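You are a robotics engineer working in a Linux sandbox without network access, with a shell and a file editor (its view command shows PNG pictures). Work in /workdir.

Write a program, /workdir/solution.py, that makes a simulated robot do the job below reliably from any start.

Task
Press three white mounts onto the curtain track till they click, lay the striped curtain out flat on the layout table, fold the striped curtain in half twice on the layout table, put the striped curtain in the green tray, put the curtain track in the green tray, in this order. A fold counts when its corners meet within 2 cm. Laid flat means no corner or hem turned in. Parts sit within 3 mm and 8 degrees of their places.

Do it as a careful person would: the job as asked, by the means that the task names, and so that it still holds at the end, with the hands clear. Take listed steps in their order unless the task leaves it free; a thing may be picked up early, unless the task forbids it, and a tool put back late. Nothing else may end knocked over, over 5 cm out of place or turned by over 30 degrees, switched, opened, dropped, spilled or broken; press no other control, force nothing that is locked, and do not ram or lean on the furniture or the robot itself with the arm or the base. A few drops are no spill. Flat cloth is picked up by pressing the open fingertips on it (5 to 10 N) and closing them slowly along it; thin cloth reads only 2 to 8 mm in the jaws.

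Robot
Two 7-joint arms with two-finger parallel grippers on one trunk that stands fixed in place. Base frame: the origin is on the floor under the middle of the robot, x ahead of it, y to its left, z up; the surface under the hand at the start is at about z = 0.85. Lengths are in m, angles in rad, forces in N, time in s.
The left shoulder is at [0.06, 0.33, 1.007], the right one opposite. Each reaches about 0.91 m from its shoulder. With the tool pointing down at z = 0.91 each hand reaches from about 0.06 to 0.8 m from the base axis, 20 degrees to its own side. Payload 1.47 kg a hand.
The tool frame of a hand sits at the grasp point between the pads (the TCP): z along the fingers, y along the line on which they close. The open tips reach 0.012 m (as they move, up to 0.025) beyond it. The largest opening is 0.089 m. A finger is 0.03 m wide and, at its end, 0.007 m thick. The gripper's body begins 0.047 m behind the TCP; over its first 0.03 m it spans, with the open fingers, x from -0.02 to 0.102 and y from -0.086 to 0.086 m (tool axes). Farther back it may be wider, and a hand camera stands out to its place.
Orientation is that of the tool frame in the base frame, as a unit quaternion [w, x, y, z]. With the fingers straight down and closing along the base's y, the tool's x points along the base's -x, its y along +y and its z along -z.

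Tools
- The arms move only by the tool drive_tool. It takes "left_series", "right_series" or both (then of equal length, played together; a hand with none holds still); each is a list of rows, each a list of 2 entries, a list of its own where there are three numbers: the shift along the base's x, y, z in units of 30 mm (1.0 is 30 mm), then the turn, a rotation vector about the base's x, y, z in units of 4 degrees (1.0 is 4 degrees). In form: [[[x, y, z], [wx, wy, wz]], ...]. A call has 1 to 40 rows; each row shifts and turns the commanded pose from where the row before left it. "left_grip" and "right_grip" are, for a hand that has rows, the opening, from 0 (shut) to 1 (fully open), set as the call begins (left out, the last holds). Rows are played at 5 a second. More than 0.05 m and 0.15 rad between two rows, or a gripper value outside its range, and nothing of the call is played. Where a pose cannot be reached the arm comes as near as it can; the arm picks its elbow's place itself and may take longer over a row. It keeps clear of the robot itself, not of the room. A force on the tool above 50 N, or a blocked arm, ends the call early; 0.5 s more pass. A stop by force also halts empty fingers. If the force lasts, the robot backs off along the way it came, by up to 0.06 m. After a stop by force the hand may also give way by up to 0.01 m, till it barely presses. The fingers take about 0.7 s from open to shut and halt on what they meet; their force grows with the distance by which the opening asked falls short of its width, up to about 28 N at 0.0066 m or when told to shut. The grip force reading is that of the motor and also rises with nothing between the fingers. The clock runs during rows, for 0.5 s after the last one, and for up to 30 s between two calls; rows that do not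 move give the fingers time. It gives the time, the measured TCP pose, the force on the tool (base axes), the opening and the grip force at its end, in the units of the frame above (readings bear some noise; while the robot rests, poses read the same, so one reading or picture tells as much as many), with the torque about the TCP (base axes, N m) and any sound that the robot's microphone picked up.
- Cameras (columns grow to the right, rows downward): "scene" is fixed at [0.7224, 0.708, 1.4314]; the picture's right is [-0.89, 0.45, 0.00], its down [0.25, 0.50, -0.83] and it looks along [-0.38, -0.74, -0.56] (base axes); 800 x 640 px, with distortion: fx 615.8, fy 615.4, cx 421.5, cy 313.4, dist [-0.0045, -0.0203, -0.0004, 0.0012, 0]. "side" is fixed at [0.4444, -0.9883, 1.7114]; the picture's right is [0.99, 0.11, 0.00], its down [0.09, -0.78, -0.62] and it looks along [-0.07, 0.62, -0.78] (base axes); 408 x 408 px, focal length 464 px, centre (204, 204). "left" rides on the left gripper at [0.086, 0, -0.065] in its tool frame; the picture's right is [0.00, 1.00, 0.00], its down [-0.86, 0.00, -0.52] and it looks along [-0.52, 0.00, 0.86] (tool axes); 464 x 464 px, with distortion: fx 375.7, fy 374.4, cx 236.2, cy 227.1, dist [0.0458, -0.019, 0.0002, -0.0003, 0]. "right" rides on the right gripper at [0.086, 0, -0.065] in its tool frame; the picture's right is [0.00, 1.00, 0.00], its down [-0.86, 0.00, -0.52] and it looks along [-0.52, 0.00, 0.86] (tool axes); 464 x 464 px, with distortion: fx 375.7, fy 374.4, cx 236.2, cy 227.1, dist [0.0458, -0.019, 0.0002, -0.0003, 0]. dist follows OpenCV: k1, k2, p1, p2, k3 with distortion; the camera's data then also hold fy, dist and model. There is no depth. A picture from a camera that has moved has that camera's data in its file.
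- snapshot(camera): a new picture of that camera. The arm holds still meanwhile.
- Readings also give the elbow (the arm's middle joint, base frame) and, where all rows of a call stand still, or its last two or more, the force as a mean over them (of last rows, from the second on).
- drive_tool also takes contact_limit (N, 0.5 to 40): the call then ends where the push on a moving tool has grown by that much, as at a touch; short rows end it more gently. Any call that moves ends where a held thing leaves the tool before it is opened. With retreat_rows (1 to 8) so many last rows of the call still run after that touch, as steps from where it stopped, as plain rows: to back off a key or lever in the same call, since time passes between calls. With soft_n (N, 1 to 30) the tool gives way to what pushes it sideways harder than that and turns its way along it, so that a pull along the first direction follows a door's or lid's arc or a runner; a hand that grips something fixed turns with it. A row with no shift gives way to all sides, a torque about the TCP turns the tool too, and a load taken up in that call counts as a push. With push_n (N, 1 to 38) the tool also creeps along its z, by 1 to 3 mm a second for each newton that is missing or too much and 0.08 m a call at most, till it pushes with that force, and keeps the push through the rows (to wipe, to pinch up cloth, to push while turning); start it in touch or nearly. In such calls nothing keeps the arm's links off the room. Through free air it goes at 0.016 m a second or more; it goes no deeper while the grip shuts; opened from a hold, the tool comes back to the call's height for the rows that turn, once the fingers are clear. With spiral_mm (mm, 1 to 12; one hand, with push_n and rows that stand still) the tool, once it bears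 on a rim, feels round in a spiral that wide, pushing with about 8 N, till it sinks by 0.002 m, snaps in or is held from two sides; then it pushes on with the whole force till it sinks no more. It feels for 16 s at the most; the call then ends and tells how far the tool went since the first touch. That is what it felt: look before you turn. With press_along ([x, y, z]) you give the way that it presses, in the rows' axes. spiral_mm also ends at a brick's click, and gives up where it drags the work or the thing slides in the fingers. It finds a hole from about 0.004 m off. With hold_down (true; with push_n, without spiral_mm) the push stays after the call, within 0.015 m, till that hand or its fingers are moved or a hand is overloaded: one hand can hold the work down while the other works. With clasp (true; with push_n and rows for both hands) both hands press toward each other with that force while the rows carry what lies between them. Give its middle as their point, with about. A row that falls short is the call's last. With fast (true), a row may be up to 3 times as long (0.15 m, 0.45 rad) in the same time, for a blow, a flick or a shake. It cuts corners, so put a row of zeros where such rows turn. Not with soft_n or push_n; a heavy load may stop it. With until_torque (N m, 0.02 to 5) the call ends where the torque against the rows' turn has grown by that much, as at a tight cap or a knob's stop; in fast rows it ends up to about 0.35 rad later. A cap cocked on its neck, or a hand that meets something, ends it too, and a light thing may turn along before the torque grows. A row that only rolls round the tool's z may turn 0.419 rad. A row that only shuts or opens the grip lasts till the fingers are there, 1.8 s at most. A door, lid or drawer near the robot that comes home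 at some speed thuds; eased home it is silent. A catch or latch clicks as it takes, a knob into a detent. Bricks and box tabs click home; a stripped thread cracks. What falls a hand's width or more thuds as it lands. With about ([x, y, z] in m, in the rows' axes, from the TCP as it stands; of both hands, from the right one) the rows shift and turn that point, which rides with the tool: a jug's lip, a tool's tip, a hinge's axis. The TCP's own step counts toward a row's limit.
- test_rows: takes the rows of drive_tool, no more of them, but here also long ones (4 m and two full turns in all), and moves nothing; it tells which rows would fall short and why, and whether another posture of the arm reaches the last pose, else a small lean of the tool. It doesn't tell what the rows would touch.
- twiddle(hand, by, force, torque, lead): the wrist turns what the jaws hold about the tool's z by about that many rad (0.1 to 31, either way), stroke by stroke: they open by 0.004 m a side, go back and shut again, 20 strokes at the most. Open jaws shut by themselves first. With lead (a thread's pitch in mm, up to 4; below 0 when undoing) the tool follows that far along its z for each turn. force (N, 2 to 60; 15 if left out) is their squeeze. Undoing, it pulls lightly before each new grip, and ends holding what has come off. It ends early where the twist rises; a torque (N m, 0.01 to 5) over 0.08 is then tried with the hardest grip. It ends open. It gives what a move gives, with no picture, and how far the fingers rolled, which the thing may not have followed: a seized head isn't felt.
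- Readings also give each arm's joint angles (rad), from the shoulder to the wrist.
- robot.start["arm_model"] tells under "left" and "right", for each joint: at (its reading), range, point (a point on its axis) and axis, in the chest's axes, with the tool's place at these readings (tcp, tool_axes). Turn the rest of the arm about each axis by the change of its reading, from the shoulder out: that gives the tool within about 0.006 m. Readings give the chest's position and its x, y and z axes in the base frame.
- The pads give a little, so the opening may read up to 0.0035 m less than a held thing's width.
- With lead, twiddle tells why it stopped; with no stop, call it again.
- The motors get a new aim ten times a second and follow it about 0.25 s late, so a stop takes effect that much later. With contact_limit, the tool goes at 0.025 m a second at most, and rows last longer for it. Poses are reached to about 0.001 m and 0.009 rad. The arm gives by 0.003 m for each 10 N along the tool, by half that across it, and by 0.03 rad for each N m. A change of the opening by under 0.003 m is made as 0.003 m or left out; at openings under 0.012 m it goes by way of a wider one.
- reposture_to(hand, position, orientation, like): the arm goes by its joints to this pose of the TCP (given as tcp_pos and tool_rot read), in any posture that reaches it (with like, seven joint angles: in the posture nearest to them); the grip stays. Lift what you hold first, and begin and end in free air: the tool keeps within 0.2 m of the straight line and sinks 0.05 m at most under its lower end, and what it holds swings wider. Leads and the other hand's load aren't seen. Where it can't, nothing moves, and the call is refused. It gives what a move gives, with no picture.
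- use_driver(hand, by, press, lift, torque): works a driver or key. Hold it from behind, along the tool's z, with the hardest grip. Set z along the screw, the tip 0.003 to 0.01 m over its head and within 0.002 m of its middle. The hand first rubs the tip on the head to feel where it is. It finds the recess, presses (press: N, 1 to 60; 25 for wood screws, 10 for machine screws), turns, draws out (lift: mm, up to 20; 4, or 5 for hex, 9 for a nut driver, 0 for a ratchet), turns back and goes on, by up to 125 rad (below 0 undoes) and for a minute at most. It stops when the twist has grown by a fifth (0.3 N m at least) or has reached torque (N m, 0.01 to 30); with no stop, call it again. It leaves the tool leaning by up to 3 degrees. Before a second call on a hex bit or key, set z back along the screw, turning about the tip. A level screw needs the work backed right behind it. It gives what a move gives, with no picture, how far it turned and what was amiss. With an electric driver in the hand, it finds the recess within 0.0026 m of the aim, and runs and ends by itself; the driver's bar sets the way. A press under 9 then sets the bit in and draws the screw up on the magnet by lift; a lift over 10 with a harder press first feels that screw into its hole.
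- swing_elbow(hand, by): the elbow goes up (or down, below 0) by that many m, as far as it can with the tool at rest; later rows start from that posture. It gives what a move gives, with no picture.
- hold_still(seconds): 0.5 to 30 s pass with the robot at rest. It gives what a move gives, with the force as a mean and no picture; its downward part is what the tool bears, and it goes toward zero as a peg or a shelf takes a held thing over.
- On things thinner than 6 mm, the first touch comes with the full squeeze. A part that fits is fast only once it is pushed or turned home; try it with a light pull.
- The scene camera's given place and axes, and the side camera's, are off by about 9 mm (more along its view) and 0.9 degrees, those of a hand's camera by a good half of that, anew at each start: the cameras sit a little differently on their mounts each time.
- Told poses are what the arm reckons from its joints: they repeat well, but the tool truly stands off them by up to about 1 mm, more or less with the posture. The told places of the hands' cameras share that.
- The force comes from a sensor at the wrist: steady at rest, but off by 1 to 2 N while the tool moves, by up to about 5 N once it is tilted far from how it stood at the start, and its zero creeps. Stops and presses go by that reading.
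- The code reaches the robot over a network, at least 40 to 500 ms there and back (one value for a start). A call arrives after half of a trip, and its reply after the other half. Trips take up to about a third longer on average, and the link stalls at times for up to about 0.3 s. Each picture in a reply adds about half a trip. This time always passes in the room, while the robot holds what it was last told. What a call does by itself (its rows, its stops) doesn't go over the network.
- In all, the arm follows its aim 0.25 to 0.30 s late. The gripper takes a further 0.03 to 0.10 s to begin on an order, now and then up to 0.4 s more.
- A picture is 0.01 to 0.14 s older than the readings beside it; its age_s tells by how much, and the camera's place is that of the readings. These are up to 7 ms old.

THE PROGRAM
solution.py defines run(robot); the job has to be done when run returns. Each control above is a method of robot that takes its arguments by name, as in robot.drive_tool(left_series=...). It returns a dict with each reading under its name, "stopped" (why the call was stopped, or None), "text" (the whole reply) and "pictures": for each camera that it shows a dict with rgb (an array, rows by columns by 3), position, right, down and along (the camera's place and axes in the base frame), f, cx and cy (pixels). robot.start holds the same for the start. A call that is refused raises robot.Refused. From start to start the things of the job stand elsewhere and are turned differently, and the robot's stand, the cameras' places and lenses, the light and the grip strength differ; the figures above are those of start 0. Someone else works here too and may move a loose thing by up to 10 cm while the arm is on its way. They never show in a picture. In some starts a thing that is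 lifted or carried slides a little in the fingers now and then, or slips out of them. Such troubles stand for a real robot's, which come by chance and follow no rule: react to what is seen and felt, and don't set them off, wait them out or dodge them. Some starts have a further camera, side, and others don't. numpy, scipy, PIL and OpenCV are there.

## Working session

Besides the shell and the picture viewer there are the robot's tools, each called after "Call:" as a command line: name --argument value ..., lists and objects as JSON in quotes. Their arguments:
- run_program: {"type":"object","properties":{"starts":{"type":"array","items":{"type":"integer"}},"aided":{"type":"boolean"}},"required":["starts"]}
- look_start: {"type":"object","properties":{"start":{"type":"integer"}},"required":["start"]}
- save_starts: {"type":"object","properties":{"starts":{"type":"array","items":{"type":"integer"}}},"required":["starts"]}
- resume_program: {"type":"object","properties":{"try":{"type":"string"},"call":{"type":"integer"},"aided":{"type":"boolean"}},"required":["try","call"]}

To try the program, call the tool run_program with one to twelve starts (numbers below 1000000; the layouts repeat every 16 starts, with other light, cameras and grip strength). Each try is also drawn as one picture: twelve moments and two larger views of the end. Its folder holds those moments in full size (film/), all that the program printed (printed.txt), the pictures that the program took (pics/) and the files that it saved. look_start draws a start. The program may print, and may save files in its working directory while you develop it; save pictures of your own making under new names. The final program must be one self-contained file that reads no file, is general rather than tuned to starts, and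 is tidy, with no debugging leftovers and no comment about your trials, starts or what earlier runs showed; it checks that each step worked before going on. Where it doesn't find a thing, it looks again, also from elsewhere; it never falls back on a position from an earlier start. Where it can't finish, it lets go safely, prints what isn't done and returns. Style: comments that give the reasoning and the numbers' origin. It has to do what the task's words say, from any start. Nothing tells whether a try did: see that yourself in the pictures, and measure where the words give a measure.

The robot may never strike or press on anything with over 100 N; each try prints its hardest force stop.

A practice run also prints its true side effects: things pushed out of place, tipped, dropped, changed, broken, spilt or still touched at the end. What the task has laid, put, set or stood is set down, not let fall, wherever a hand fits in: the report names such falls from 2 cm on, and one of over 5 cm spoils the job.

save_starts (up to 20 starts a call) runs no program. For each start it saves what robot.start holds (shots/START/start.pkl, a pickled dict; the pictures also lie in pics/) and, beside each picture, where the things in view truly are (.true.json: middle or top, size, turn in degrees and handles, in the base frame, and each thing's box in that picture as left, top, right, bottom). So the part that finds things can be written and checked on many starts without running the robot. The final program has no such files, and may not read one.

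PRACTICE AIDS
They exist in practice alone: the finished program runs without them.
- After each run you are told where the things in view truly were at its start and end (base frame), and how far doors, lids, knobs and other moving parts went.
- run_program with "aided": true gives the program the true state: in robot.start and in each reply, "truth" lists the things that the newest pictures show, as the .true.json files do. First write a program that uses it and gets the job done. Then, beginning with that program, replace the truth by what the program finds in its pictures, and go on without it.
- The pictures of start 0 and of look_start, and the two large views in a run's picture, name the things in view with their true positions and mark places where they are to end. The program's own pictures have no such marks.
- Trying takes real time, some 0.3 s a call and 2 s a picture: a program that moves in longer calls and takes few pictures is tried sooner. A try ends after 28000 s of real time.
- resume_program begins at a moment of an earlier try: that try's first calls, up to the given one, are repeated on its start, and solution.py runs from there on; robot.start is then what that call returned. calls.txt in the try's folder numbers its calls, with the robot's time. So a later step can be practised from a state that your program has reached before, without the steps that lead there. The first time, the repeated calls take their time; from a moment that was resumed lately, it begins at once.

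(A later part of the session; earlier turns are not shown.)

```bash
cd /workdir; cat prog/50_arms.py; cat prog/60_track.py | head -220
```

```text
# ---------------------------------------------------------------------------------- moving

PARK = {hand: Pose([0.33, 0.45 * SIDE[hand], 1.1], PI) for hand in HANDS}
CLEAR = 0.965       # TCP height at which the fingertips pass over the heaped curtain (7 cm high)


def overhead(xy, z):
    """The pose whose camera, set at 0.54 rad to the fingers, looks straight down on xy."""
    return Pose([xy[0] - 0.04, xy[1], z], PI, (0.54, 0))


def drawn_in(hand, pose):
    """The pose brought nearer the shoulder if it is at the end of the reach, where an arm stalls."""
    return pose.shifted(min(reach_room(hand, pose) - 0.04, 0) * unit(azimuth(hand, pose.p)))


class Arms:
    """The robot, moved by poses instead of rows, with calibrated pictures."""

    def __init__(self, robot):
        self.robot, self.readings = robot, robot.start
        self.errors = {hand: np.zeros(6) for hand in HANDS}
        self.clicks = 0         # mounts heard to snap on, less those heard to pop off

    def call(self, control, **arguments):
        """Work a control; returns why it was stopped, or None."""
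        reply = getattr(self.robot, control)(**arguments)
        for line in reply['text'].splitlines():
            if 'heard:' in line:
                self.clicks += line.count('snap') - line.count('pop')
        self.readings = {**self.readings, **reply}
        return reply['stopped']

    def pose(self, hand):
        p = self.readings[f'{hand}_tcp_pos']
        axes = Rotation.from_quat(np.roll(self.readings[f'{hand}_tool_rot'], -1)).as_matrix()
        slant = max(norm(axes[:2, 2]), 1e-9)
        lean = axes[:2, 2] / slant * math.atan2(slant, -axes[2, 2])
        yaw = -heading((Pose(p, 0, lean).axes().T @ axes)[:, 0])
        # The last joint tells in which turn the yaw lies.
        rough = azimuth(hand, p) + SIDE[hand] * (self.readings[f'{hand}_joint angles'][6] + PI)
        return Pose(p, rough + wrap(yaw - rough), lean)

    def width(self, hand):
        return self.readings[f'{hand}_grip_width']

    def force(self, hand):
        return np.array(self.readings[f'{hand}_contact_force'])

    def holds(self, hand, least, most):
        return least < self.width(hand) < most and self.readings[f'{hand}_grip_force'] > 12

    def look(self, hand):
        self.call('snapshot', camera=hand)
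        return Picture(self.readings['pictures'][hand], self.pose(hand), self.width(hand),
                       self.errors[hand])

    def move(self, paths, opening=None, step=0.04, turn=0.13, rest=0, **options):
        """Lead one or both hands through their poses, in rows of at most `step` and `turn`,
        and add `rest` rows that stand still. Returns why it was stopped, or None."""
        legs = {hand: [self.pose(hand)] + (path if isinstance(path, list) else [path])
                for hand, path in paths.items()}
        rows = {hand: [] for hand in paths}
        for stage in zip(*(zip(poses, poses[1:]) for poses in legs.values())):
            count = math.ceil(max(max(norm(b.p - a.p) / step, 1e-6,
                                      math.hypot(b.yaw - a.yaw, norm(b.lean - a.lean)) / turn)
                                  for a, b in stage))
            for hand, (a, b) in zip(legs, stage):
                poses = [a.toward(b, i / count) for i in range(count + 1)]
                for old, new in zip(poses, poses[1:]):
                    spin = Rotation.from_matrix(new.axes() @ old.axes().T).as_rotvec(degrees=True)
                    rows[hand].append([((new.p - old.p) / 0.03).tolist(), (spin / 4).tolist()])
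        for hand in rows:
            rows[hand] += [[[0, 0, 0], [0, 0, 0]]] * rest
            if opening is not None:
                options[f'{hand}_grip'] = opening / OPEN
        for first in range(0, len(rows[hand]), 40):
            series = {f'{hand}_series': rows[hand][first:first + 40] for hand in rows}
            stopped = self.call('drive_tool', **series, **options)
            if stopped:
                return stopped
        return None

    def stay(self, hands, opening=None, rest=1, **options):
        """Work the jaws or press without moving."""
        return self.move({hand: [] for hand in hands}, opening, rest=rest, **options)

    def arrived(self, goals, within):
        return all(norm(self.pose(hand).p - goal.p) < within
                   and abs(wrap(self.pose(hand).yaw - goal.yaw)) < 0.1 for hand, goal in goals.items())

    def settle(self, goals, within):
        """Move to the goals and take out what the arms fall short by."""
        for _ in range(3):
            if self.arrived(goals, within):
                break
            self.move(goals, rest=1)
        return self.arrived(goals, within)

    def rise(self, z=CLEAR):
        low = {hand: self.pose(hand).z(z) for hand in HANDS if self.pose(hand).p[2] < z - 0.005}
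        if low:
            self.move(low)

    def travel(self, goals, opening=OPEN):
        """Take empty hands up, across and down to their goals; a hand without one makes room."""
        ends = {hand: legal(hand, goals.get(hand, PARK[hand])) for hand in HANDS}
        self.rise()
        paths = {}
        for hand, end in ends.items():
            end = end.z(max(end.p[2], CLEAR))
            paths[hand] = [drawn_in(hand, self.pose(hand).toward(end, t)) for t in (0.2, 0.6)] + [end]
        self.move(paths, opening, step=0.07, turn=0.28, rest=1, fast=True)
        for hand in HANDS:
            self.unwind(hand, ends[hand])
        return self.settle({hand: ends[hand] for hand in goals}, 0.004)

    def unwind(self, hand, pose):
        """Bring the elbow back above the line from shoulder to wrist. Left to itself it drifts
        round the shoulder, till it hangs low over the table or the first joint is at its limit."""
        if abs(self.readings[f'{hand}_joint angles'][2]) < 1.1:
            return
        # On the way the tool may sink by 0.05 m.
        here, pose = self.pose(hand), pose.z(max(pose.p[2], CLEAR + 0.04))
        if here.p[2] < CLEAR + 0.035:
            self.move({hand: here.z(pose.p[2])})
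        turn = azimuth(hand, pose.p)
        try:
            self.call('reposture_to', hand=hand, position=pose.p.tolist(),
                      orientation=np.roll(Rotation.from_matrix(pose.axes()).as_quat(), 1).tolist(),
                      like=[-SIDE[hand] * turn, 0, 0, 1.8, 0, 1.2, SIDE[hand] * (pose.yaw - turn) - PI])
        except self.robot.Refused:
            self.call('swing_elbow', hand=hand, by=0.15)

    def calibrate(self):
        """Look at the bare middle of the table from several sides and heights."""
        shots = [(hand, self.look(hand)) for hand in HANDS]
        for view in (lambda side: Pose([0.5, 0.16 * side, 0.99], 0.0),
                     lambda side: Pose([0.52, 0.16 * side, 0.99], PI),
                     lambda side: overhead((0.52, 0.2 * side), 1.25)):
            self.travel({hand: view(SIDE[hand]) for hand in HANDS})
            shots += [(hand, self.look(hand)) for hand in HANDS]
        self.errors = camera_errors(shots)

    def survey(self, attempt=0):
        """Three pictures that cover the table; each attempt takes them from other places."""
        x, y = [(0.5, 0.0), (0.58, 0.06), (0.44, -0.06)][attempt % 3]
        left, middle, right = (overhead((x, y + aside), 1.26) for aside in (0.32, 0, -0.32))
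        self.travel({'left': left, 'right': middle})
        pictures = [self.look(hand) for hand in HANDS]
        self.travel({'left': left, 'right': right})
        return pictures + [self.look('right')]


# ---------------------------------------------------------------------------------- track and mounts

LIFT = 0.042        # clears mounts and track, yet a slip does no harm
TRACK_LIFT = 0.05   # the track's ends have to clear the tray's rim even if it sags in the jaws
JAWS = 0.042        # opening on the way down to a part: 8 mm of play a side or more
PITCHES = (0, -0.2, 0.2, -0.35, 0.35, -0.5, 0.5)    # tilting the fingers outward adds reach


def fingers(pose, opening=JAWS):
    """Points on the outline of the two fingertips."""
    return pose.drawn_back(-TIP).p[:2] + np.array(
        [side * (opening / 2 + out) * normal(unit(pose.yaw)) + along * FINGER / 2 * unit(pose.yaw)
         for side in (-1, 1) for out in (-0.006, 0.008) for along in (-1, 0, 1)])


class Scene:
    """Track, mounts and free room, as one survey shows them."""

    def __init__(self, pictures, first=None, mistaken=()):
        self.table = table = Table(pictures)
        self.track = find_track(pictures, (0.55, 0.0), (0.38, 0.65))
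        self.loose, self.bare = [], []
        if self.track is None:
            return
        plan, taken = table.plan, list(mistaken)
        for number in (-1, 0, 1):
            if has_mount(pictures, self.track.stud(number)):
                taken.append(self.track.stud(number))
            else:
                self.bare.append(number)
        for picture in pictures:
            for xy in find_mounts([picture], picture.position, 0.34):
                if all(norm(xy - other) > 0.015 for other in taken) and self.track.distance(xy) > 0.013 \
                        and xy[0] > table.edge:
                    taken.append(xy)
                    self.loose.append(Mount.resting(xy))
        away = lambda spots: np.min([norm(plan.xy - xy) for xy in spots], 0, initial=1) > 0.026
        cloth = (table.to_curtain == 0) | ((table.to_curtain < 0.035) & ~plan.wood & plan.seen & away(taken))
        self.to_cloth = plan.distance(cloth) - plan.distance(~cloth)
        # Whatever else is white before anything has been touched is paint.
        self.paint = first.paint if first else \
            (plan.grey > 0.3) & away(taken) & (self.track.distance(plan.xy) > 0.02)
        if len(self.loose) < len(self.bare):
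            unknown = (plan.grey > 0.5) & ~self.misleading(plan.xy, plan.xy) & away(taken) \
                & (table.clearance > 0.01) & (self.to_cloth > 0) & (plan.xy[..., 0] > table.edge)
            self.loose += self.toppled(pictures, plan.blurred(unknown, 0.006) > 0.3)

    def painted(self, xy):
        return self.table.plan.sample(self.paint, xy) > 0.5

    def misleading(self, ground, xy):
        return self.painted(ground) | (self.table.plan.sample(self.to_cloth, xy) < -0.01) \
            | (self.track.distance(xy) < TRACK_WIDTH / 2 + 0.001)

    def toppled(self, pictures, unknown):
        """As many mounts as are missing, from among the white patches that nothing explains."""
        fits = []
        for index in cv2.connectedComponentsWithStats(unknown.astype(np.uint8))[3][1:]:
            xy = self.table.plan.place(index[::-1])
            fits.append(max((inspect_mount(picture, xy, self.misleading) for picture in pictures
                             if abs(picture.position[1] - xy[1]) < 0.27),
                            key=lambda fit: fit[0], default=(0, None)))
        fits.sort(key=lambda fit: -fit[0])
        return [mount for score, mount in fits[:len(self.bare) - len(self.loose)] if score > 0.52]

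    def room(self, points, mount=None, track=True):
        """The least distance of the points from anything but that mount (and the track)."""
        gaps = [self.table.room(points), self.table.plan.sample(self.to_cloth, points).min()]
        gaps += [norm(points - other.head[:2]).min() - (0.013 if other.upright() else 0.02)
                 for other in self.loose if other is not mount]
        if track:
            gaps.append(self.track.distance(points).min() - TRACK_WIDTH / 2 - 0.002)
        return min(gaps)

    def way(self, start, end):
        """A point by way of which something carried low gets round the curtain."""
        def cost(via):
            line = np.concatenate([np.linspace(start, via, 20), np.linspace(via, end, 20)])
            gap = self.table.plan.sample(self.to_cloth, line)
            return norm(via - start) + norm(end - via) + np.maximum(0.06 - gap, 0).sum()
        return min([(start + end) / 2] + grid(np.arange(0.4, 0.65, 0.04), np.arange(-0.2, 0.4, 0.04)),
                   key=cost)


class TrackWork:
    """Everything that is done with the track and its mounts."""

    def __init__(self, arms):
        self.arms = arms
        self.first = None       # the scene before anything was touched
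        self.mistaken = []      # spots that looked like a mount only from afar
        self.misses = 0         # grasps in a row that failed; the next is then made another way

    def survey(self):
        """A scene with the track and all three mounts in it, or as many as can be found."""
        scenes = []
        for attempt in range(3):
            scene = Scene(self.arms.survey(attempt), self.first, self.mistaken)
            if scene.track:
                self.first = self.first or scene
                scenes.append(scene)
                if len(scene.loose) >= len(scene.bare):
                    break
        if not scenes:
            raise GiveUp('the track is nowhere to be seen')
        return max(scenes, key=lambda scene: len(scene.loose) - len(scene.bare))

    def fit_mounts(self):
        for _ in range(24):
            scene = self.survey()
            if not scene.bare and self.arms.clicks >= 3:
                return scene
            if not self.workable(scene.track):
                self.move_track(scene, self.work_place(scene))
            elif not scene.bare:
                self.press_all(scene.track)
            elif scene.loose:
                self.fit_one(scene)
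            elif self.mistaken:
                self.mistaken = []
            else:
                CurtainWork(self.arms, scene.table).pull_aside(scene.track)     # it may hide a mount
        raise GiveUp('not all mounts have clicked')

    @staticmethod
    def workable(track, spare=0.008):
        """Whether either hand gets above every stud with its fingers upright."""
        return all(reach_room(hand, Pose(at_height(track.stud(number), 0.93), 0)) > spare
                   for hand in HANDS for number in (-1, 1))

    def work_place(self, scene):
        places = [Track(xy, angle) for xy in grid(np.arange(0.38, 0.6, 0.02), np.arange(-0.12, 0.1, 0.03))
                  for angle in np.arange(0, PI, PI / 12)]
        return max((place for place in places if self.workable(place, 0.02)),
                   key=lambda place: min(scene.room(place.outline(), track=False), 0.06)
                   - 0.01 * norm(place.centre - scene.track.centre))

    def choose(self, ways, what):
        """The cheapest of these ways, or after misses one further down the list."""
        ways = sorted(ways, key=lambda way: way[0])
        if not ways:
            raise GiveUp(f'{what} is out of reach')
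        return ways[3 * self.misses % len(ways)]

    # -- carrying

    def take(self, hand, pose, width, opening=JAWS):
        """Go down round a part and shut the jaws; True if they hold something of that width.
        Cloth that is caught with it does not show in the width, but pulls at the hand."""
        arms = self.arms
        arms.settle({hand: pose.drawn_back(0.035)}, 0.001)
        if not arms.move({hand: pose}, opening, contact_limit=6):
            arms.stay([hand], 0, rest=2)
            if arms.holds(hand, width - 0.002, width + 0.001) and norm(arms.force(hand)[:2]) < 7:
                self.misses = 0
                return True
        self.misses += 1
        self.let_go(hand)
        return False

    def carry(self, hand, path, width):
        """False if the part has slipped out on the way."""
        self.arms.move({hand: path}, step=0.03, rest=1)
        return self.arms.holds(hand, width - 0.003, width + 0.003)

    def put_down(self, hand, pose):
        """Lower what the hand holds till it stands, let go and lift the hand clear."""
        self.arms.move({hand: pose.up(0.012)})
        self.arms.move({hand: pose.up(-0.008)}, contact_limit=4)
        self.let_go(hand)

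    def let_go(self, hand):
        self.arms.stay([hand], min(self.arms.width(hand) + 0.014, JAWS))
        self.arms.move({hand: self.arms.pose(hand).drawn_back(0.05)})

    # -- the track

    @staticmethod
    def track_grasp(centre, offset, yaw, pitch, roll=0.0):
        """A pose across the track, with the lowest corner of a fingertip 3 mm above the table."""
        tip = at_height(centre + offset * unit(yaw), TABLE + 0.0035 + FINGER / 2 * abs(pitch) + 0.016 * abs(roll))
        return Pose(tip, yaw, pitch * unit(yaw) + roll * normal(unit(yaw))).drawn_back(TIP)

    def track_grasps(self, scene, place, floor, detour):
        """All ways (cost, hand, yaw, offset, pitch, roll, pose at the end) to move the track there."""
        # Clear of the studs, and as near the middle as may be, so that it hangs level.
        offsets = [way * offset for offset in (0.038, 0.075, 0.146) for way in (-1, 1)]
        yaws = (scene.track.angle, scene.track.angle + PI)
        for hand, yaw, offset, pitch, roll in product(HANDS, yaws, offsets, PITCHES, (0, -0.15, 0.15)):
            grasp = legal(hand, self.track_grasp(scene.track.centre, offset, yaw, pitch, roll))
            for turned in (place.angle, place.angle + PI):
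                end = legal(hand, self.track_grasp(place.centre, offset, turned, pitch).up(floor - TABLE))
                if feasible(hand, grasp.up(LIFT), end.up(LIFT), end.up(LIFT).shifted(detour)):
                    cramped = max(0.01 - scene.room(fingers(grasp), track=False), 0)
                    cost = 10 * abs(offset) + abs(pitch) + 5 * abs(roll) + 100 * cramped \
                        + 0.1 * abs(end.yaw - grasp.yaw)
                    yield cost, hand, yaw, offset, pitch, roll, end

    def move_track(self, scene, place, floor=TABLE, detour=(0, 0)):
        """Try once to move the track to a place, coming in from `detour` off it. The next look
        tells whether that worked."""
        arms = self.arms
        _, hand, yaw, offset, pitch, roll, end = self.choose(
            self.track_grasps(scene, place, floor, detour), 'the track')
        grasp = legal(hand, self.track_grasp(scene.track.centre, offset, yaw, pitch, roll))
        arms.travel({hand: grasp.drawn_back(0.08)}, JAWS)
        guess = Track(scene.track.centre + np.clip(offset, -0.075, 0.075) * unit(yaw), yaw)
        stretch = fit_track_edges([arms.look(hand)], guess, 0.022)
        if stretch is None:
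            self.misses += 1
            return
        grasp = grasp.at(grasp.p + at_height(stretch.centre - guess.centre, 0))
        path = [pose.z(grasp.p[2] + TRACK_LIFT) for pose in (grasp, end.shifted(detour), end)]
        if self.take(hand, grasp, TRACK_WIDTH, 0.032 if roll else JAWS) and self.carry(hand, path, TRACK_WIDTH):
            self.put_down(hand, end)

    def park_track(self):
        """Get the finished track out of the curtain's way, beyond the tray; returns the table."""
        for _ in range(8):
            scene = self.fit_mounts()
```

```bash
cd /workdir; cat prog/60_track.py | tail -n +221; cat prog/80_run.py; cat dev/var20.py
```

```text
            if scene.track.outline()[:, 1].max() < -0.23:
                return scene.table
            places = [Track(xy, angle) for xy in grid(np.arange(0.5, 0.75, 0.01), (-0.41,))
                      for angle in (PI / 2 - 0.2, PI / 2, PI / 2 + 0.2)]
            place = max(places, key=lambda place: min(scene.room(place.outline(), track=False), 0.06)
                        - 0.01 * place.centre[0])
            self.move_track(scene, place, detour=(-0.045, 0.28))       # round the tray's corner
        raise GiveUp('the track could not be moved out of the way')

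    def into_tray(self, tray):
        """Lay the track along the left wall of the tray, beside the curtain."""
        place = Track(tray.across(0.094), tray.angle)
        for _ in range(8):
            scene = Scene(look_at_tray(self.arms), self.first)
            if scene.track is None:
                scene = self.survey()
            if tray.holds(scene.track.outline()):
                return
            self.move_track(scene, place, TRAY_FLOOR)
        raise GiveUp('the track is not in the tray')

    # -- mounts

    @staticmethod
    def mount_grasps(scene, mounts):
        """All ways (cost, hand, mount, yaw, pitch, shift, room for the fingers) to take one of these."""
        for mount in mounts:
            yaws, pitches, shifts, best = np.arange(0, 2 * PI, PI / 12), PITCHES, (0, -0.008, 0.008), 0
            if mount.on_side():     # the fingers should point at its foot, to be tilted back later
                yaws, shifts, best = (heading(-mount.axis), heading(mount.axis)), (0,), 0.35
            elif not mount.upright():
                pitches, shifts, best = (0.2,), (0,), 0.2
            for yaw, pitch, shift in product(yaws, pitches, shifts):
                pose = mount.grasp(yaw, pitch, shift)
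                room = scene.room(fingers(pose), mount)
                for hand in HANDS:
                    if feasible(hand, pose.up(LIFT)):
                        cost = 2 * abs(pitch - best) + 40 * abs(shift) + 100 * max(0.012 - room, 0) \
                            + norm(mount.head[:2] - SHOULDER[hand][:2]) - 0.1 * yaw_room(hand, pose) \
                            + 5 * (mount.axis[:2] @ unit(yaw) > 0.5)
                        yield cost, hand, mount, yaw, pitch, shift, room

    def fit_one(self, scene):
        """Try once to fit a mount, or first to stand it where it can be taken upright."""
        arms, mounts = self.arms, scene.loose
        for _ in range(3):
            ways = list(self.mount_grasps(scene, mounts))
            if not ways:
                return self.fetch(mounts[0])
            _, hand, mount, yaw, pitch, shift, room = self.choose(ways, 'a mount')
            if room < 0.002 and scene.track.distance(mount.head[:2]) < 0.045:
                return self.move_track(scene, self.work_place(scene))
            arms.travel({hand: mount.grasp(yaw, pitch, shift).drawn_back(0.055)}, JAWS)
            score, seen = inspect_mount(arms.look(hand), mount.head, scene.misleading)
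            if score < 0.5:
                return self.mistaken.append(mount.head[:2])
            if seen.axis @ mount.axis > 0.9:
                break
            scene.loose[scene.loose.index(mount)], mounts = seen, [seen]
        else:
            return None
        if seen.on_side():
            yaw += wrap(heading(seen.axis) - heading(mount.axis))
        if not self.take(hand, legal(hand, seen.grasp(yaw, pitch, shift)), MOUNT_HEAD):
            return None
        mount.head, mount.axis, grasp = seen.head, seen.axis, arms.pose(hand)
        if not (seen.upright() and pitch == 0 and self.seat(scene, hand, mount, grasp)) \
                and arms.holds(hand, MOUNT_HEAD - 0.004, MOUNT_HEAD + 0.004):
            self.stand_mount(scene, hand, mount, grasp)
        return None

    def fetch(self, mount):
        """Slide a mount that has rolled far off nearer, with the fingers slanted outward."""
        arms, hand = self.arms, 'left' if mount.head[1] > 0 else 'right'
        yaw = azimuth(hand, mount.head) + PI
        grasps = [legal(hand, mount.grasp(yaw, -pitch)) for pitch in np.arange(0.3, 1.05, 0.1)]
        grasp = next((grasp for grasp in grasps if feasible(hand, grasp)), None)
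        if grasp is None:
            raise GiveUp('a mount is out of reach')
        arms.travel({hand: grasp.drawn_back(0.07)}, 0.06)
        arms.move({hand: grasp}, contact_limit=6)
        arms.stay([hand], 0, rest=2)
        if arms.holds(hand, 0.012, 0.035):
            arms.move({hand: grasp.shifted(0.12 * unit(yaw))}, contact_limit=6)
        self.let_go(hand)

    def stand_mount(self, scene, hand, mount, grasp):
        """Set the held mount on a free spot where it is easy to take. One that has toppled is
        tilted back by 1 rad or more on the way, and drops onto its foot (or side) from there."""
        here = self.arms.pose(hand)
        behind = np.array([0, 0] if mount.upright() else [0, 0.05, 0.1])[:, None]   # room for the hand
        spot = max(grid(np.arange(0.5, 0.68, 0.02), np.arange(-0.1, 0.3, 0.02) * SIDE[hand]),
                   key=lambda xy: min(scene.room(xy - behind * unit(azimuth(hand, xy)), mount), 0.06)
                   + min(reach_room(hand, Pose(at_height(xy, 0.93), 0)), 0.04)
                   - 0.02 * norm(xy - here.p[:2]) - 0.03 * scene.painted(ring(xy, 0.015)).mean())
        end = here.at(at_height(spot, grasp.p[2]))
        if mount.axis[:2] @ unit(grasp.yaw) > 0.5:      # could only be taken the wrong way round
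            end = replace(end, yaw=azimuth(hand, spot) + SIDE[hand] * PI / 2)
        elif not mount.upright():
            pitch = max(grasp.lean @ unit(grasp.yaw) - ON_SIDE, -1.0)
            end = pitched(Mount.resting(spot).head, azimuth(hand, spot) + PI, pitch, norm(mount.head - grasp.p))
        end = legal(hand, end)
        if self.carry(hand, [here.z(grasp.p[2] + LIFT), end.up(LIFT)], MOUNT_HEAD):
            self.put_down(hand, end)

    def seat(self, scene, hand, mount, grasp):
        """Put the held mount on a bare stud and press it; False if the hand still has it."""
        arms, track = self.arms, scene.track
        # The jaws centre the mount between them; along their width it stays where it stood.
        offset = (grasp.p - mount.head)[:2] @ unit(grasp.yaw)
        below_tcp = grasp.p[2] - TABLE - MOUNT_HEIGHT
        dot = find_held_mount(arms.look(hand), below_tcp, abs(offset) + 0.005)
        # Hover across the track and 25 mm past the stud, so that the camera sees it.
        hovers = [(number, legal(hand, Pose(at_height(track.stud(number) + (0.025 + offset) * unit(yaw),
                                                      grasp.p[2] + LIFT), yaw)))
                  for number in scene.bare for yaw in (track.angle - PI / 2, track.angle + PI / 2)]
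        number, hover = max(hovers, key=lambda way: min(yaw_room(hand, way[1]), 0.8)
                            + min(reach_room(hand, way[1]), 0.02) * 30
                            - 0.05 * abs(way[1].yaw - grasp.yaw))
        via = grasp.toward(hover, 0.5).at(at_height(scene.way(grasp.p[:2], hover.p[:2]), hover.p[2]))
        if not (self.carry(hand, [grasp.up(LIFT), via, hover], MOUNT_HEAD) and arms.settle({hand: hover}, 0.003)):
            return False
        picture = arms.look(hand)
        stud, dot_now = find_stud(picture, track, number), find_held_mount(picture, below_tcp, 0.02)
        # If the mount has slid in the jaws, one picture cannot tell which way.
        slid = dot is not None and (dot_now is None or norm(dot_now - dot) > 0.0035)
        if stud is None or slid:
            return False
        home = hover.at(at_height(stud + offset * unit(hover.yaw), grasp.p[2] + TRACK_TOP - TABLE))
        start = home.up(STUD_HEIGHT + 0.003)
        if not self.carry(hand, [home.z(hover.p[2]), start], MOUNT_HEAD) or arms.force(hand)[2] > 5:
            return False
        arms.settle({hand: start}, 0.0004)
        if not (arms.arrived({hand: start}, 0.0015) and self.press(hand, home)):
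            return False
        self.let_go(hand)
        return True

    def press(self, hand, home):
        """Press the held mount till it clicks; True if it has gone down over the stud."""
        arms, clicks = self.arms, self.arms.clicks
        down = lambda: arms.pose(hand).p[2] < home.p[2] + 0.003
        arms.move({hand: home.up(0.001)}, contact_limit=4)
        if not down():      # it bears on the stud's top or chamfer
            arms.stay([hand], push_n=25, spiral_mm=4)
        for force in (25, 35):
            if arms.clicks == clicks and down():
                arms.stay([hand], rest=5, push_n=force)
        return arms.holds(hand, MOUNT_HEAD - 0.004, MOUNT_HEAD + 0.004) and (arms.clicks > clicks or down())

    def press_all(self, track):
        """Press the mounts that sit on the studs with shut fingertips till all have clicked."""
        arms = self.arms
        for number in (-1, 0, 1):
            if arms.clicks < 3:
                hand = 'left' if track.stud(number)[1] > 0 else 'right'
                top = Pose(at_height(track.stud(number), TRACK_TOP + MOUNT_HEIGHT + TIP), PI)
                arms.travel({hand: top.up(0.015)}, 0)
                arms.move({hand: legal(hand, top)}, contact_limit=4)
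                arms.stay([hand], rest=5, push_n=30)
        arms.clicks = max(arms.clicks, 3)       # what takes 30 N without a sound is home already


def look_at_tray(arms):
    arms.travel({'right': overhead((0.48, -0.46), 1.3)})
    return [arms.look('right')]


# ---------------------------------------------------------------------------------- the job

def run(robot):
    arms = Arms(robot)
    try:
        arms.calibrate()
        track = TrackWork(arms)
        curtain = CurtainWork(arms, track.park_track())
        place = curtain.into_tray(curtain.fold_twice(curtain.lay_flat()))
        track.into_tray(place)
        print('Done.')
    except GiveUp as trouble:
        print(f'Not done: {trouble}.')
    arms.travel({})
# one-sided F2, nudge trials, tow
class Late(Exception): pass
def close(self, cloth, z):
    self.arms.travel({'left': overhead((cloth.centre[0] - 0.03, cloth.centre[1]), z)}); self.arms.look('left')
def gaps(name):
    t = [t for t in PROXY.truth or [] if t['name'] == 'striped curtain']
    if t:
        c = np.array(t[0]['own_corners']); g = [int(1000 * norm(c[i] - c[j])) for i in range(4) for j in range(i) if norm(c[i] - c[j]) < 0.12]
        print(f'{name} {g}', end='; '); return g
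def well_folded(self, cloth, folds):
    log('> checked', folds); close(self, cloth, 1.15 if folds == 1 else 1.07)
    log('FOLD', folds, gaps(f'F{folds}'))
    return cloth.flaw(folds) < 0.05
CurtainWork.well_folded = well_folded
_call = Arms.call
def call(self, *a, **k):
    if PROXY.clock > LIMIT: raise Late()
    return _call(self, *a, **k)
Arms.call = call
LIMIT = 300
for _n in ('drag', 'lay', 'shake_out', 'unpinch'):
    def _d(fn, n=_n):
        def g(*a, **k): print(n[0], end=''); return fn(*a, **k)
        return g
    setattr(CurtainWork, _n, _d(getattr(CurtainWork, _n)))

def cs():
    return np.array([t for t in PROXY.truth if t['name'] == 'striped curtain'][0]['own_corners'])[:, :2]
def report(name, before):
    d = ((cs() - before) * 1000).round().astype(int).tolist(); log('NUDGE', name, d); print('\n  ', name, str(d).replace(' ', ''), end=' '); gaps('')
def stroke(arms, force, pin, back=0.06):
    c = cs(); at = c[1] + (0.03, -back - 0.025)
    pose = Pose(at_height(at, PINCH_Z + 0.002), 0)
    goals = {'right': pose.z(0.93)}
    if pin: goals['left'] = Pose(at_height(c[1] + (0.18, -0.05), 0.93), PI)
    arms.travel(goals, 0)
    if pin:
        arms.move({'left': legal('left', goals['left'].z(PINCH_Z + 0.004))}); arms.stay(['left'], rest=2, push_n=6, hold_down=True)
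    pose = legal('right', pose)
    arms.move({'right': pose.up(0.004)}); arms.stay(['right'], rest=2, push_n=force)
    arms.move({'right': arms.pose('right').shifted((0, 0.02))}, step=0.005, push_n=force)
    arms.rise(0.92); report(f'stroke {force} {pin}', c)
def shift(W, opening, press):
    arms = W.arms; c = cs(); at = c[1] + (0.025, -0.04)
    p = Pinch(legal('right', Pose(at_height(at, PINCH_Z), 0)), opening=opening)
    arms.travel({'right': p.pose.z(0.93)}, opening); arms.move({'right': p.pose.up(0.006)}); arms.stay(['right'], rest=2, push_n=4)
    W.work_jaws({'right': p}, (0.5, 0), 4); arms.move({'right': arms.pose('right').up(0.006)}, rest=2); w = arms.width('right'); report(f'pinched {opening} w{w}', c)
    arms.move({'right': arms.pose('right').shifted((0, 0.012))}, rest=1); report('moved', c)
    if press:
        p.pose = p.pose.shifted((0, 0.012)).up(0.004); W.unpinch({'right': p}, 2)
    else: arms.stay(['right'], opening + 0.01)
    arms.rise(0.92); report(f'released {press}', c)
STARTS = [3, 7, 13, 14, 16, 17, 18, 20, 22, 24, 25, 26]
def run(robot):
    global OPENING, SIDED, SHIFT, TOW, LIMIT, K, TWIST
    K = STARTS.index(START)
    arms = Arms(robot); arms.calibrate(); work = TrackWork(arms)
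    try:
        curtain = CurtainWork(arms, work.park_track()); print('parked at %d;' % PROXY.clock, end=' '); LIMIT = min(PROXY.clock + 280, 500)
        d = dict(curtain.table.__dict__); d['plan'] = dict(d['plan'].__dict__)
        import pickle; pickle.dump((arms.errors, d), open('state.pkl', 'wb'))
        w, TWIST, SHIFT = ((0.038, 0, 0.005), (0.038, -0.3, 0.005), (0.058, -0.2, 0.005), (0.038, -0.3, 0))[K % 4]; OPENING = 0.037, w
        print(w, TWIST, SHIFT, end=' '); log('VAR', w, TWIST, SHIFT)
        cloth = curtain.lay_flat(True); print(' flaw %.3f' % cloth.flaw(), end='; ')
        cloth, ok = curtain.fold_twice(cloth); print('t%d' % PROXY.clock, end='; ')
        if ok:
            if K % 3 == 0: stroke(arms, 1.5, False); stroke(arms, 3, True, 0.03)
            if K % 3 == 1: shift(curtain, 0.026, K % 2); stroke(arms, 1.5, True)
            if K % 3 == 2: stroke(arms, 3, False, 0.02); shift(curtain, 0.032, K % 2)
            cloth, ok = curtain.stow(curtain.look()); gaps('tray'); print(ok, 't%d' % PROXY.clock)
    except GiveUp as t: print('Not done', t)
    except Late: return print('late')
```

```bash
cd /workdir; cat prog/70_curtain.py
```

```text
# ---------------------------------------------------------------------------------- the curtain

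PINCH_Z = TABLE + 0.029     # the fingertips are just above flat cloth
OPENING, STEER, TOW, TWIST, SIDED, SHIFT = (0.037, 0.038), 0.12, 0.024, -0.3, 1, 0.005


@dataclass
class Pinch:
    """Where the jaws end up. The inner finger stays put while the outer one comes in from the
    side `outward` and gathers an arch of cloth; with no such side both fingers move."""
    pose: Pose
    outward: np.ndarray = (0.0, 0.0)
    opening: float = 0.04
    # For a pinch at one end of an edge:
    along: np.ndarray = None        # the direction in which that edge leaves its corner
    inward: np.ndarray = None       # and that of the other edge
    corner: np.ndarray = None
    bite: tuple = (0.0007, 0.02)    # what the shut jaws should read

    @staticmethod
    def across(corner, k, deep):
        """Across a corner, for its edge k: from the bare table, or deep with both fingers on the cloth."""
        along, inward = corner.edges[k], corner.edges[1 - k]
        outward = -(along + inward) / norm(along + inward)
        return Pinch(Pose(at_height(corner.xy - (0.058 if deep else 0.034) * outward, PINCH_Z), heading(normal(outward))),
                     outward, 0.04, along, inward, corner.xy)

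    @staticmethod
    def astride(end, along, aside, opening, side=0, twist=0.0):
        """Astride a line that is to become a crease, that far from its end. If only one finger is
        to move, `side` is 1 for that on the left of `along` and -1 for the other."""
        outward = side * normal(unit(heading(along) + twist))
        end = end - opening / 2 * outward
        return Pinch(Pose(at_height(end + aside * along, PINCH_Z), heading(along) + twist),
                     outward, opening, along, normal(along), end)

    def inset(self):
        """How far the jaws are from the corner: along the edge, and into the cloth."""
        return np.linalg.solve(np.array([self.along, self.inward]).T, self.pose.p[:2] - self.corner)

    def slant(self):
        """The angle between the jaws and the edge."""
        return math.asin(min(abs(self.outward @ self.along), 1))

    def opened(self, gap):
        return self.pose.shifted(np.multiply(self.outward, gap / 2))


@dataclass
class Edge:
    """An edge of the curtain as two hands carry it."""
    middle: np.ndarray      # between the two TCPs
    direction: float        # from the right hand to the left
    gap: float
    trail: float            # 1: the cloth lies to the left of that direction, -1: right, 0: hangs

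    def moved(self, ahead, height, trail):
        """Shifted to the right of its direction, which as a rule is away from the robot, with the
        fingertips that high."""
        return replace(self, trail=trail, middle=at_height(
            self.middle[:2] - ahead * normal(unit(self.direction)), TABLE + TIP + height))


@dataclass
class Hold:
    """A way for the two hands to take an edge by its corners."""
    pinches: dict
    turns: dict         # half turns by which each hand differs from having its camera outside
    length: float       # of the edge
    drop: float         # of the cloth, from that edge to the opposite one
    cost: float

    def insets(self):
        return np.array([self.pinches[hand].inset() for hand in HANDS])

    def free(self):
        """The length of cloth that hangs from the jaws."""
        return self.drop - self.insets()[:, 1].mean()

    def gap(self):
        return norm(self.pinches['left'].pose.p - self.pinches['right'].pose.p)

    def pose(self, hand, edge):
        """The jaws are parallel to cloth that hangs, and turn back to their slant as it trails."""
        side, pinch, across = SIDE[hand], self.pinches[hand], unit(edge.direction)
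        deeper, swing = pinch.inset()[1] - self.insets()[:, 1].mean(), edge.trail * PI / 2
        offset = at_height(side * edge.gap / 2 * across + deeper * math.sin(swing) * normal(across), -deeper * math.cos(swing))
        return within_reach(hand, Pose(edge.middle + offset, edge.direction + PI * (side > 0)
                                       + side * edge.trail * pinch.slant() + PI * self.turns[hand]))

    def through(self, *edges):
        return {hand: [self.pose(hand, edge) for edge in edges] for hand in HANDS}


def holds(pinches, length, drop, cost=0.0):
    """The ways in which both arms can take these two pinches and then hold them side by side."""
    for pair in (dict(zip(HANDS, pinches)), dict(zip(HANDS, pinches[::-1]))):
        turn = wrap(PI / 2 - heading(pair['left'].corner - pair['right'].corner))
        taken, turns = {}, {}
        for hand, pinch in pair.items():
            # The edge has to end up running straight across to the other hand.
            hanging = Pose([0.3, 0.14 * SIDE[hand], 0.9], PI / 2 + PI * (hand == 'left'))
            change = wrap(2 * (heading(pinch.along) - pinch.pose.yaw)) / 2 + turn \
                + wrap(-SIDE[hand] * PI / 2 - heading(pinch.along) - turn)
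            for extra in (PI, 0):
                start = legal(hand, replace(pinch.pose, yaw=pinch.pose.yaw + extra))
                count = round((start.yaw + change - hanging.yaw) / PI)
                end = replace(hanging, yaw=hanging.yaw + PI * count)
                if feasible(hand, start, replace(pinch, pose=start).opened(pinch.opening), end) \
                        and abs(legal(hand, end).yaw - end.yaw) < 1 and (hand not in turns or count % 2 == 0):
                    taken[hand], turns[hand] = replace(pinch, pose=start), count
        if len(turns) == 2 and abs(turn) < 1.9:
            yield Hold(taken, turns, length, drop, cost + 0.2 * abs(turn))


class CurtainWork:
    """Laying out, folding and stowing the striped curtain."""

    def __init__(self, arms, table):
        self.arms, self.table = arms, table
        self.near = table.plan.xy[table.to_curtain == 0].mean(0)
        self.handled = False

    def look(self):
        """The curtain from above, with the hands clear of it."""
        for attempt in range(4):
            hand = 'left' if self.near[1] > -0.12 else 'right'
            self.arms.travel({hand: overhead((np.clip(self.near[0] - 0.08, 0.32, 0.46), self.near[1]), 1.33)})
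            pictures = [self.arms.look(hand)]
            if not self.handled:    # the surveys do not always reach the table's edge
                self.table.edge = min(self.table.edge, Table(pictures).edge)
            cloth = Cloth(pictures, self.near, self.table)
            if not cloth.found:
                cloth = Cloth(self.arms.survey(attempt), (0.5, 0), self.table)
            if cloth.found:
                self.near = cloth.centre
                if cloth.whole or attempt:
                    return cloth
        raise GiveUp('the curtain is nowhere to be seen')

    # -- handling cloth

    def holding(self, hands):
        return all(0.0007 < self.arms.width(hand) < 0.02 for hand in hands)

    def work_jaws(self, pinches, shares, force):
        """Open or shut the jaws in steps, pressing on the table, with the inner fingers at rest."""
        for share in shares:
            gap = share * max(pinch.opening for pinch in pinches.values())
            self.arms.move({hand: pinch.opened(gap).z(self.arms.pose(hand).p[2]) for hand, pinch in pinches.items()},
                           gap, push_n=force)

    def pinch(self, pinches, first=7):
        """Take the cloth. A hand that gets none tries again, deeper in and with more force,
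        while the other holds on, for every pinch leaves a crease."""
        arms, todo = self.arms, pinches
        for hand, pinch in pinches.items():
            pinch.pose = legal(hand, pinch.pose)
        for attempt, force in enumerate((first, 10, 10)):
            opening = max(pinch.opening for pinch in todo.values())
            poses = {hand: pinch.opened(opening) for hand, pinch in todo.items()}
            if attempt:
                arms.move({hand: pose.up(0.03) for hand, pose in poses.items()}, opening, rest=1)
            elif not arms.travel({hand: pose.z(0.945) for hand, pose in poses.items()}, opening):
                return False
            arms.move(poses, step=0.03)
            arms.stay(todo, rest=2, push_n=force)
            self.work_jaws(todo, (0.75, 0.5, 0.25, 0), force)
            arms.move({hand: arms.pose(hand).up(0.008) for hand in todo}, rest=2)
            todo = {hand: pinch for hand, pinch in todo.items() if not pinch.bite[0] < arms.width(hand) < pinch.bite[1]}
            if not todo:
                self.handled = True
                return True
            if self.holding(todo):
                self.unpinch(todo, force)
            arms.move({hand: arms.pose(hand).up(0.03) for hand in todo})
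            for pinch in todo.values():
                pinch.pose, pinch.opening = pinch.opened(-0.008), pinch.opening + 0.008
        self.release(pinches)
        return False

    def unpinch(self, pinches, force=4):
        """Press on the cloth, and let the opening fingers stroke the arches flat."""
        self.arms.move({hand: pinch.opened(0) for hand, pinch in pinches.items()})
        self.arms.stay(pinches, rest=2, push_n=force)
        self.work_jaws(pinches, (0.33, 0.67, 1), force)

    def release(self, hands):
        """Open wide, so that the arch in the jaws can spread, and lift the hands away."""
        self.arms.stay(hands, 0.06)
        self.arms.rise()

    def spread(self, hold, edge):
        """Undo the pinches of an edge that has been drawn out."""
        pinches = {}
        for hand in HANDS:
            pose = hold.pose(hand, edge).z(PINCH_Z)
            closing = normal(unit(pose.yaw))
            pinches[hand] = Pinch(pose, -closing * np.sign(edge.trail * normal(unit(edge.direction)) @ closing),
                                  hold.pinches[hand].opening / 2 + 0.04)
        self.unpinch(pinches)
        self.arms.rise()

    def lead(self, paths, **options):
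        """Move the held cloth; if it slips from a hand, lower it and let go."""
        self.arms.move(paths, step=0.03, **options)
        if self.holding(paths):
            return True
        self.arms.move({hand: self.arms.pose(hand).at([0.5, self.arms.pose(hand).p[1], PINCH_Z + 0.02]) for hand in paths})
        self.release(paths)
        return False

    def hang(self, hold, y, gap):
        """Lift the held cloth till it hangs free, just beyond the table's near edge."""
        top = Edge(np.array([self.table.edge, y, 0]), PI / 2, gap, 0).moved(-0.045, hold.free() + 0.03, 0)
        if hold.free() < 0.25:
            paths = {hand: [self.arms.pose(hand).z(top.middle[2])] for hand in HANDS}
        else:   # the arms get that high only near the robot
            paths = {hand: [self.arms.pose(hand).z(0.95), hold.pose(hand, top.moved(0.11, hold.free() - 0.03, 0))]
                     for hand in HANDS}
        self.near = np.array([self.table.edge + 0.2, y])
        return top if self.lead({hand: paths[hand] + [hold.pose(hand, top)] for hand in HANDS}, rest=2) else None

    def comb(self, hold, top, path):
        """Let the cloth's end down past the table's edge and draw it along the path. Set down on
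        the top, a hem that curls the wrong way would turn under; the edge combs it out."""
        return self.lead(hold.through(top, top.moved(0, hold.free() - 0.04, 0))) and self.lead(hold.through(*path))

    # -- laying out

    def drag(self, cloth):
        """Draw the heap out by the right end of its tape, which frees the two left corners."""
        ends = cloth.tape_ends()
        start = ends[0] if ends else cloth.centre
        if self.pinch({'left': Pinch(Pose(at_height(start, PINCH_Z), PI / 2), opening=0.035)}):
            here = self.arms.pose('left')
            if self.lead({'left': [here.z(0.905), here.at(at_height(self.far_side('left'), 0.905))]}):
                self.release(['left'])

    def far_side(self, hand):
        """The farthest that this hand can draw the curtain toward the other's side. The corners
        that trail come to lie 0.17 m nearer and 0.13 m farther than the hand."""
        return max(grid([self.table.edge + 0.21], np.arange(-0.24, -0.165, 0.01) * SIDE[hand]),
                   key=lambda xy: min(self.table.room(xy[None]), 0.06) + 0.1 * abs(xy[1])
                   + min(reach_room(hand, Pose(at_height(xy, CLEAR), 0)), 0.01))

    def shake_out(self, cloth, attempt):
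        """Lift the curtain by one corner till its folds fall open, and draw it out sideways.
        The jaws open so little that they get the top layer alone."""
        ways = [(2 * corner.clear + corner.taped + (hand == 'left') * 1.5, hand, pinch)
                for corner in cloth.corners() for hand in HANDS for half_turn in (0, PI)
                for pinch in [Pinch.across(corner, 0, True)]
                for pinch.pose in [replace(pinch.pose, yaw=pinch.pose.yaw + half_turn)]
                if feasible(hand, pinch.pose, pinch.opened(0.04))]
        if not ways:
            return self.drag(cloth)
        _, hand, pinch = max(ways, key=lambda way: way[0])
        pinch.opening = 0.03
        if not self.pinch({hand: pinch}):
            return
        outward = np.array([0.0, -SIDE[hand]])
        end = legal(hand, Pose(at_height(self.far_side(hand) - 0.025 * outward, PINCH_Z),
                               pinch.pose.yaw + heading(outward) - heading(pinch.outward)))
        top = Pose([self.table.edge + 0.16, end.p[1] + 0.44 * SIDE[hand], TABLE + TIP + 0.42], end.yaw + 0.3 * SIDE[hand])
        self.near = (top.p + end.p)[:2] / 2
        if self.lead({hand: [pinch.pose.z(0.95), top]}, rest=3) and self.lead({hand: [end.shifted(-0.12 * outward).up(0.04), end.up(0.012)]}):
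            self.unpinch({hand: Pinch(end, outward, 0.055)})
            self.arms.rise()

    def pull_aside(self, track):
        """Move the heap by 8 cm, to where there is most room."""
        cloth = self.look()
        shift = max(ring(0, 0.08), key=lambda shift: min(self.table.room(cloth.outline + shift),
                                                         track.distance(cloth.outline + shift).min()))
        if self.pinch({'left': Pinch(Pose(at_height(cloth.centre, PINCH_Z), PI))}):
            lifted = self.arms.pose('left').z(CLEAR)
            if self.lead({'left': [lifted, lifted.shifted(shift).z(0.92)]}):
                self.release(['left'])

    @staticmethod
    def lay_holds(cloth):
        """Ways to lift the curtain by an edge; a straight, short edge is the best."""
        for a, b, doubt in cloth.edges():
            short = a.taped != b.taped
            length, drop = (CLOTH_SHORT, CLOTH_LONG) if short else (CLOTH_LONG, CLOTH_SHORT)
            if norm(b.xy - a.xy) < length + 0.025:
                pinches = [Pinch.across(a, 0, short or not a.clear), Pinch.across(b, 1, not (short and b.clear))]
                for hold in holds(pinches, length, drop, doubt + (not short)):
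                    if hold.pinches['right'].corner is a.xy:    # else the edge would be turned over
                        yield hold

    def lay(self, hold):
        """Draw the curtain over the table's edge and out, so that it trails flat behind."""
        arms, full = self.arms, hold.length - hold.insets()[:, 0].sum()
        top = self.pinch(hold.pinches) and self.hang(hold, 0, max(min(hold.gap(), full) - 0.012, 0.2))
        if top:
            arms.move(hold.through(replace(top, gap=full + 0.02)), contact_limit=3)
            top.gap = (arms.pose('left').p - arms.pose('right').p)[1] - 0.004
            end = top.moved(0.1 + hold.free(), 0.014, 1)
            if self.comb(hold, top, [end.moved(-0.24, 0.07, 0.5), end]):
                self.spread(hold, end)

    def lay_flat(self, fresh):
        """The curtain lying flat, where it can be folded. `fresh`: it has not been folded yet."""
        laid = not fresh
        for attempt in range(14):
            cloth = self.look()
            flaw = cloth.flaw()
            if flaw < 0.016 + 0.001 * attempt and self.fold_holds(cloth, 0):
                return cloth
            # A corner that is turned in stays so if it is pinched, so what has been laid out
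            # once already is taken only by corners that are beyond doubt.
            ways = [hold for hold in self.lay_holds(cloth) if not laid or hold.cost < 1.5 and flaw < 0.08]
            laid = self.handled and bool(ways)
            if laid:
                self.lay(min(ways, key=lambda hold: hold.cost))
            elif self.handled:
                self.shake_out(cloth, attempt)
            else:
                self.drag(cloth)
        raise GiveUp('the curtain does not lie flat')

    # -- folding

    @staticmethod
    def fold_holds(cloth, folds):
        """Ways to take the curtain by the line that halves its long sides."""
        box = cloth.quadrangle()[0]
        a, b, c, d = np.roll(box, int(norm(box[1] - box[0]) < norm(box[2] - box[1])), 0)
        long, short = (b - a + c - d) / 2, (c + d - a - b) / 2
        middle, along = box.mean(0), normal(long) / norm(long)
        if folds == 0:      # a pucker near one end would mislead the outline, but not the stripes
            right, left = (cloth.between_stripes(middle + way * 0.36 * short, long / norm(long)) for way in (-1, 1))
            middle, along = (left + right) / 2, (left - right) / norm(left - right)
        length = abs(short @ along)
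        # With a camera between them the hands have to be 0.175 apart.
        aside = min((length - 0.175) / 2, 0.018)
        if folds == 0:
            pinches = [Pinch.astride(middle - way * length / 2 * along, way * along, aside, OPENING[0]) for way in (1, -1)]
        else:
            along = along * np.sign(along[0])
            pinches = [Pinch.astride(middle - length / 2 * along - SHIFT * normal(along), along, aside, OPENING[1], -SIDED, TWIST),
                       Pinch.astride(middle + length / 2 * along, -along, aside, OPENING[1], SIDED)]
            pinches[0].bite = 0.0026, 0.006
        return [hold for hold in holds(pinches, length, norm(long) / 2 - 0.02) if hold.turns['left'] == 0 or not folds]

    def fold(self, hold, y, turn):
        """Lift the curtain by its middle, so that the halves hang side by side, and draw it out
        flat again. No finger comes near the corners, so they lie as they hung. On the way it is
        steered to the right by `turn`."""
        arms, free = self.arms, hold.free()
        top = self.pinch(hold.pinches) and self.hang(hold, y, hold.gap())
        if not top:
            return
        path = [top.moved(0.05, free - 0.04, 0)]
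        step = 0.047 if turn else (free + 0.07) / 7
        for k, height in enumerate(np.linspace(free - 0.04, 0.014, 8)[1:]):
            bend = turn / 12 * (k < 6)
            ahead = replace(path[-1], direction=path[-1].direction - bend).moved(step, height, 0)
            path.append(replace(ahead, direction=ahead.direction - bend))
        if self.comb(hold, top, path):
            arms.stay(HANDS, 0.025)
            arms.rise()
            self.near = path[-1].moved(-free / 2, 0, 0).middle[:2]

    def fold_twice(self, cloth):
        """Fold the flat curtain; returns it as it then lies, and whether that is right."""
        for folds, (y, turn) in enumerate(((0, 0), (STEER, PI / 2) if STEER else (0.04, 0))):
            for _ in range(2):      # a pinch that takes nothing leaves it as it was
                ways = self.fold_holds(cloth, folds)
                if ways:
                    self.fold(min(ways, key=lambda hold: hold.cost), y, turn)
                cloth = self.look()
                if cloth.flaw(folds) > 0.02:
                    break
            if not self.well_folded(cloth, folds + 1):
                return cloth, False
        return cloth, True

    # -- stowing

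    def tray(self):
        for attempt in range(3):
            pictures = look_at_tray(self.arms) + (self.arms.survey(attempt) if attempt else [])
            tray = find_tray(pictures, (0.46, -0.48))
            if tray:
                return tray
        raise GiveUp('the tray is nowhere to be seen')

    def tow(self, cloth, tray):
        """Draw the packet by the middle of its second crease over the rim and into the tray.
        It stays low and under tension all the way; if it hung, its layers would part."""
        box = cloth.quadrangle()[0]
        sides = [(box[k - 1], box[k]) for k in range(4) if norm(box[k] - box[k - 1]) > norm(box[k - 1] - box[k - 2])]
        a, b = max(sides, key=lambda side: sum(side) @ (1, -1))
        inward = normal(b - a) / norm(b - a)
        if not self.pinch({'right': Pinch(Pose(at_height((a + b) / 2 + TOW * inward, PINCH_Z), heading(a - b)), -inward, TOW + 0.016)}):
            return
        start = self.arms.pose('right')
        way = 0.4 * norm(start.p[:2] - tray.across(0.14))
        # A Bezier curve that sets out square to the crease and comes in square to the tray's side.
        knots = np.array([start.p[:2], start.p[:2] - way * inward, tray.across(0.14 + way), tray.across(0.14)])
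        points = [np.array([(1 - t) ** 3, 3 * t * (1 - t) ** 2, 3 * t * t * (1 - t), t ** 3]) @ knots
                  for t in np.linspace(0, 1, 12)[1:]] + [tray.across(v) for v in np.linspace(0.11, -0.085, 8)]
        path, tail = [], start.p[:2] + 0.1 * inward
        for xy in points:
            # The packet follows like a trailer, and the jaws turn with it.
            tail = xy + 0.1 * (tail - xy) / norm(tail - xy)
            height = np.interp((xy - tray.centre) @ normal(unit(tray.angle)),
                               [-0.085, 0.03, 0.1, 0.17, 0.24], [0.02, 0.055, 0.085, 0.085, 0.02])
            path.append(Pose(at_height(xy, TABLE + TIP + height), start.yaw + wrap(heading(tail - xy) - heading(inward))))
        if self.lead({'right': path[:6]}) and self.lead({'right': path[6:16]}) and self.lead({'right': path[16:]}):
            self.release(['right'])
        self.near = self.arms.pose('right').p[:2] + (0, 0.08)

    def stow(self, cloth):
        """Bring the packet into the tray; returns it as it then lies, and whether it is in."""
        for _ in range(3):
            tray = self.tray()
            self.tow(cloth, tray)
            cloth = self.look()
            if self.tray().holds(cloth.outline):
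                return cloth, True
            if cloth.flaw(2) > 0.035:
                break
        return cloth, False
```

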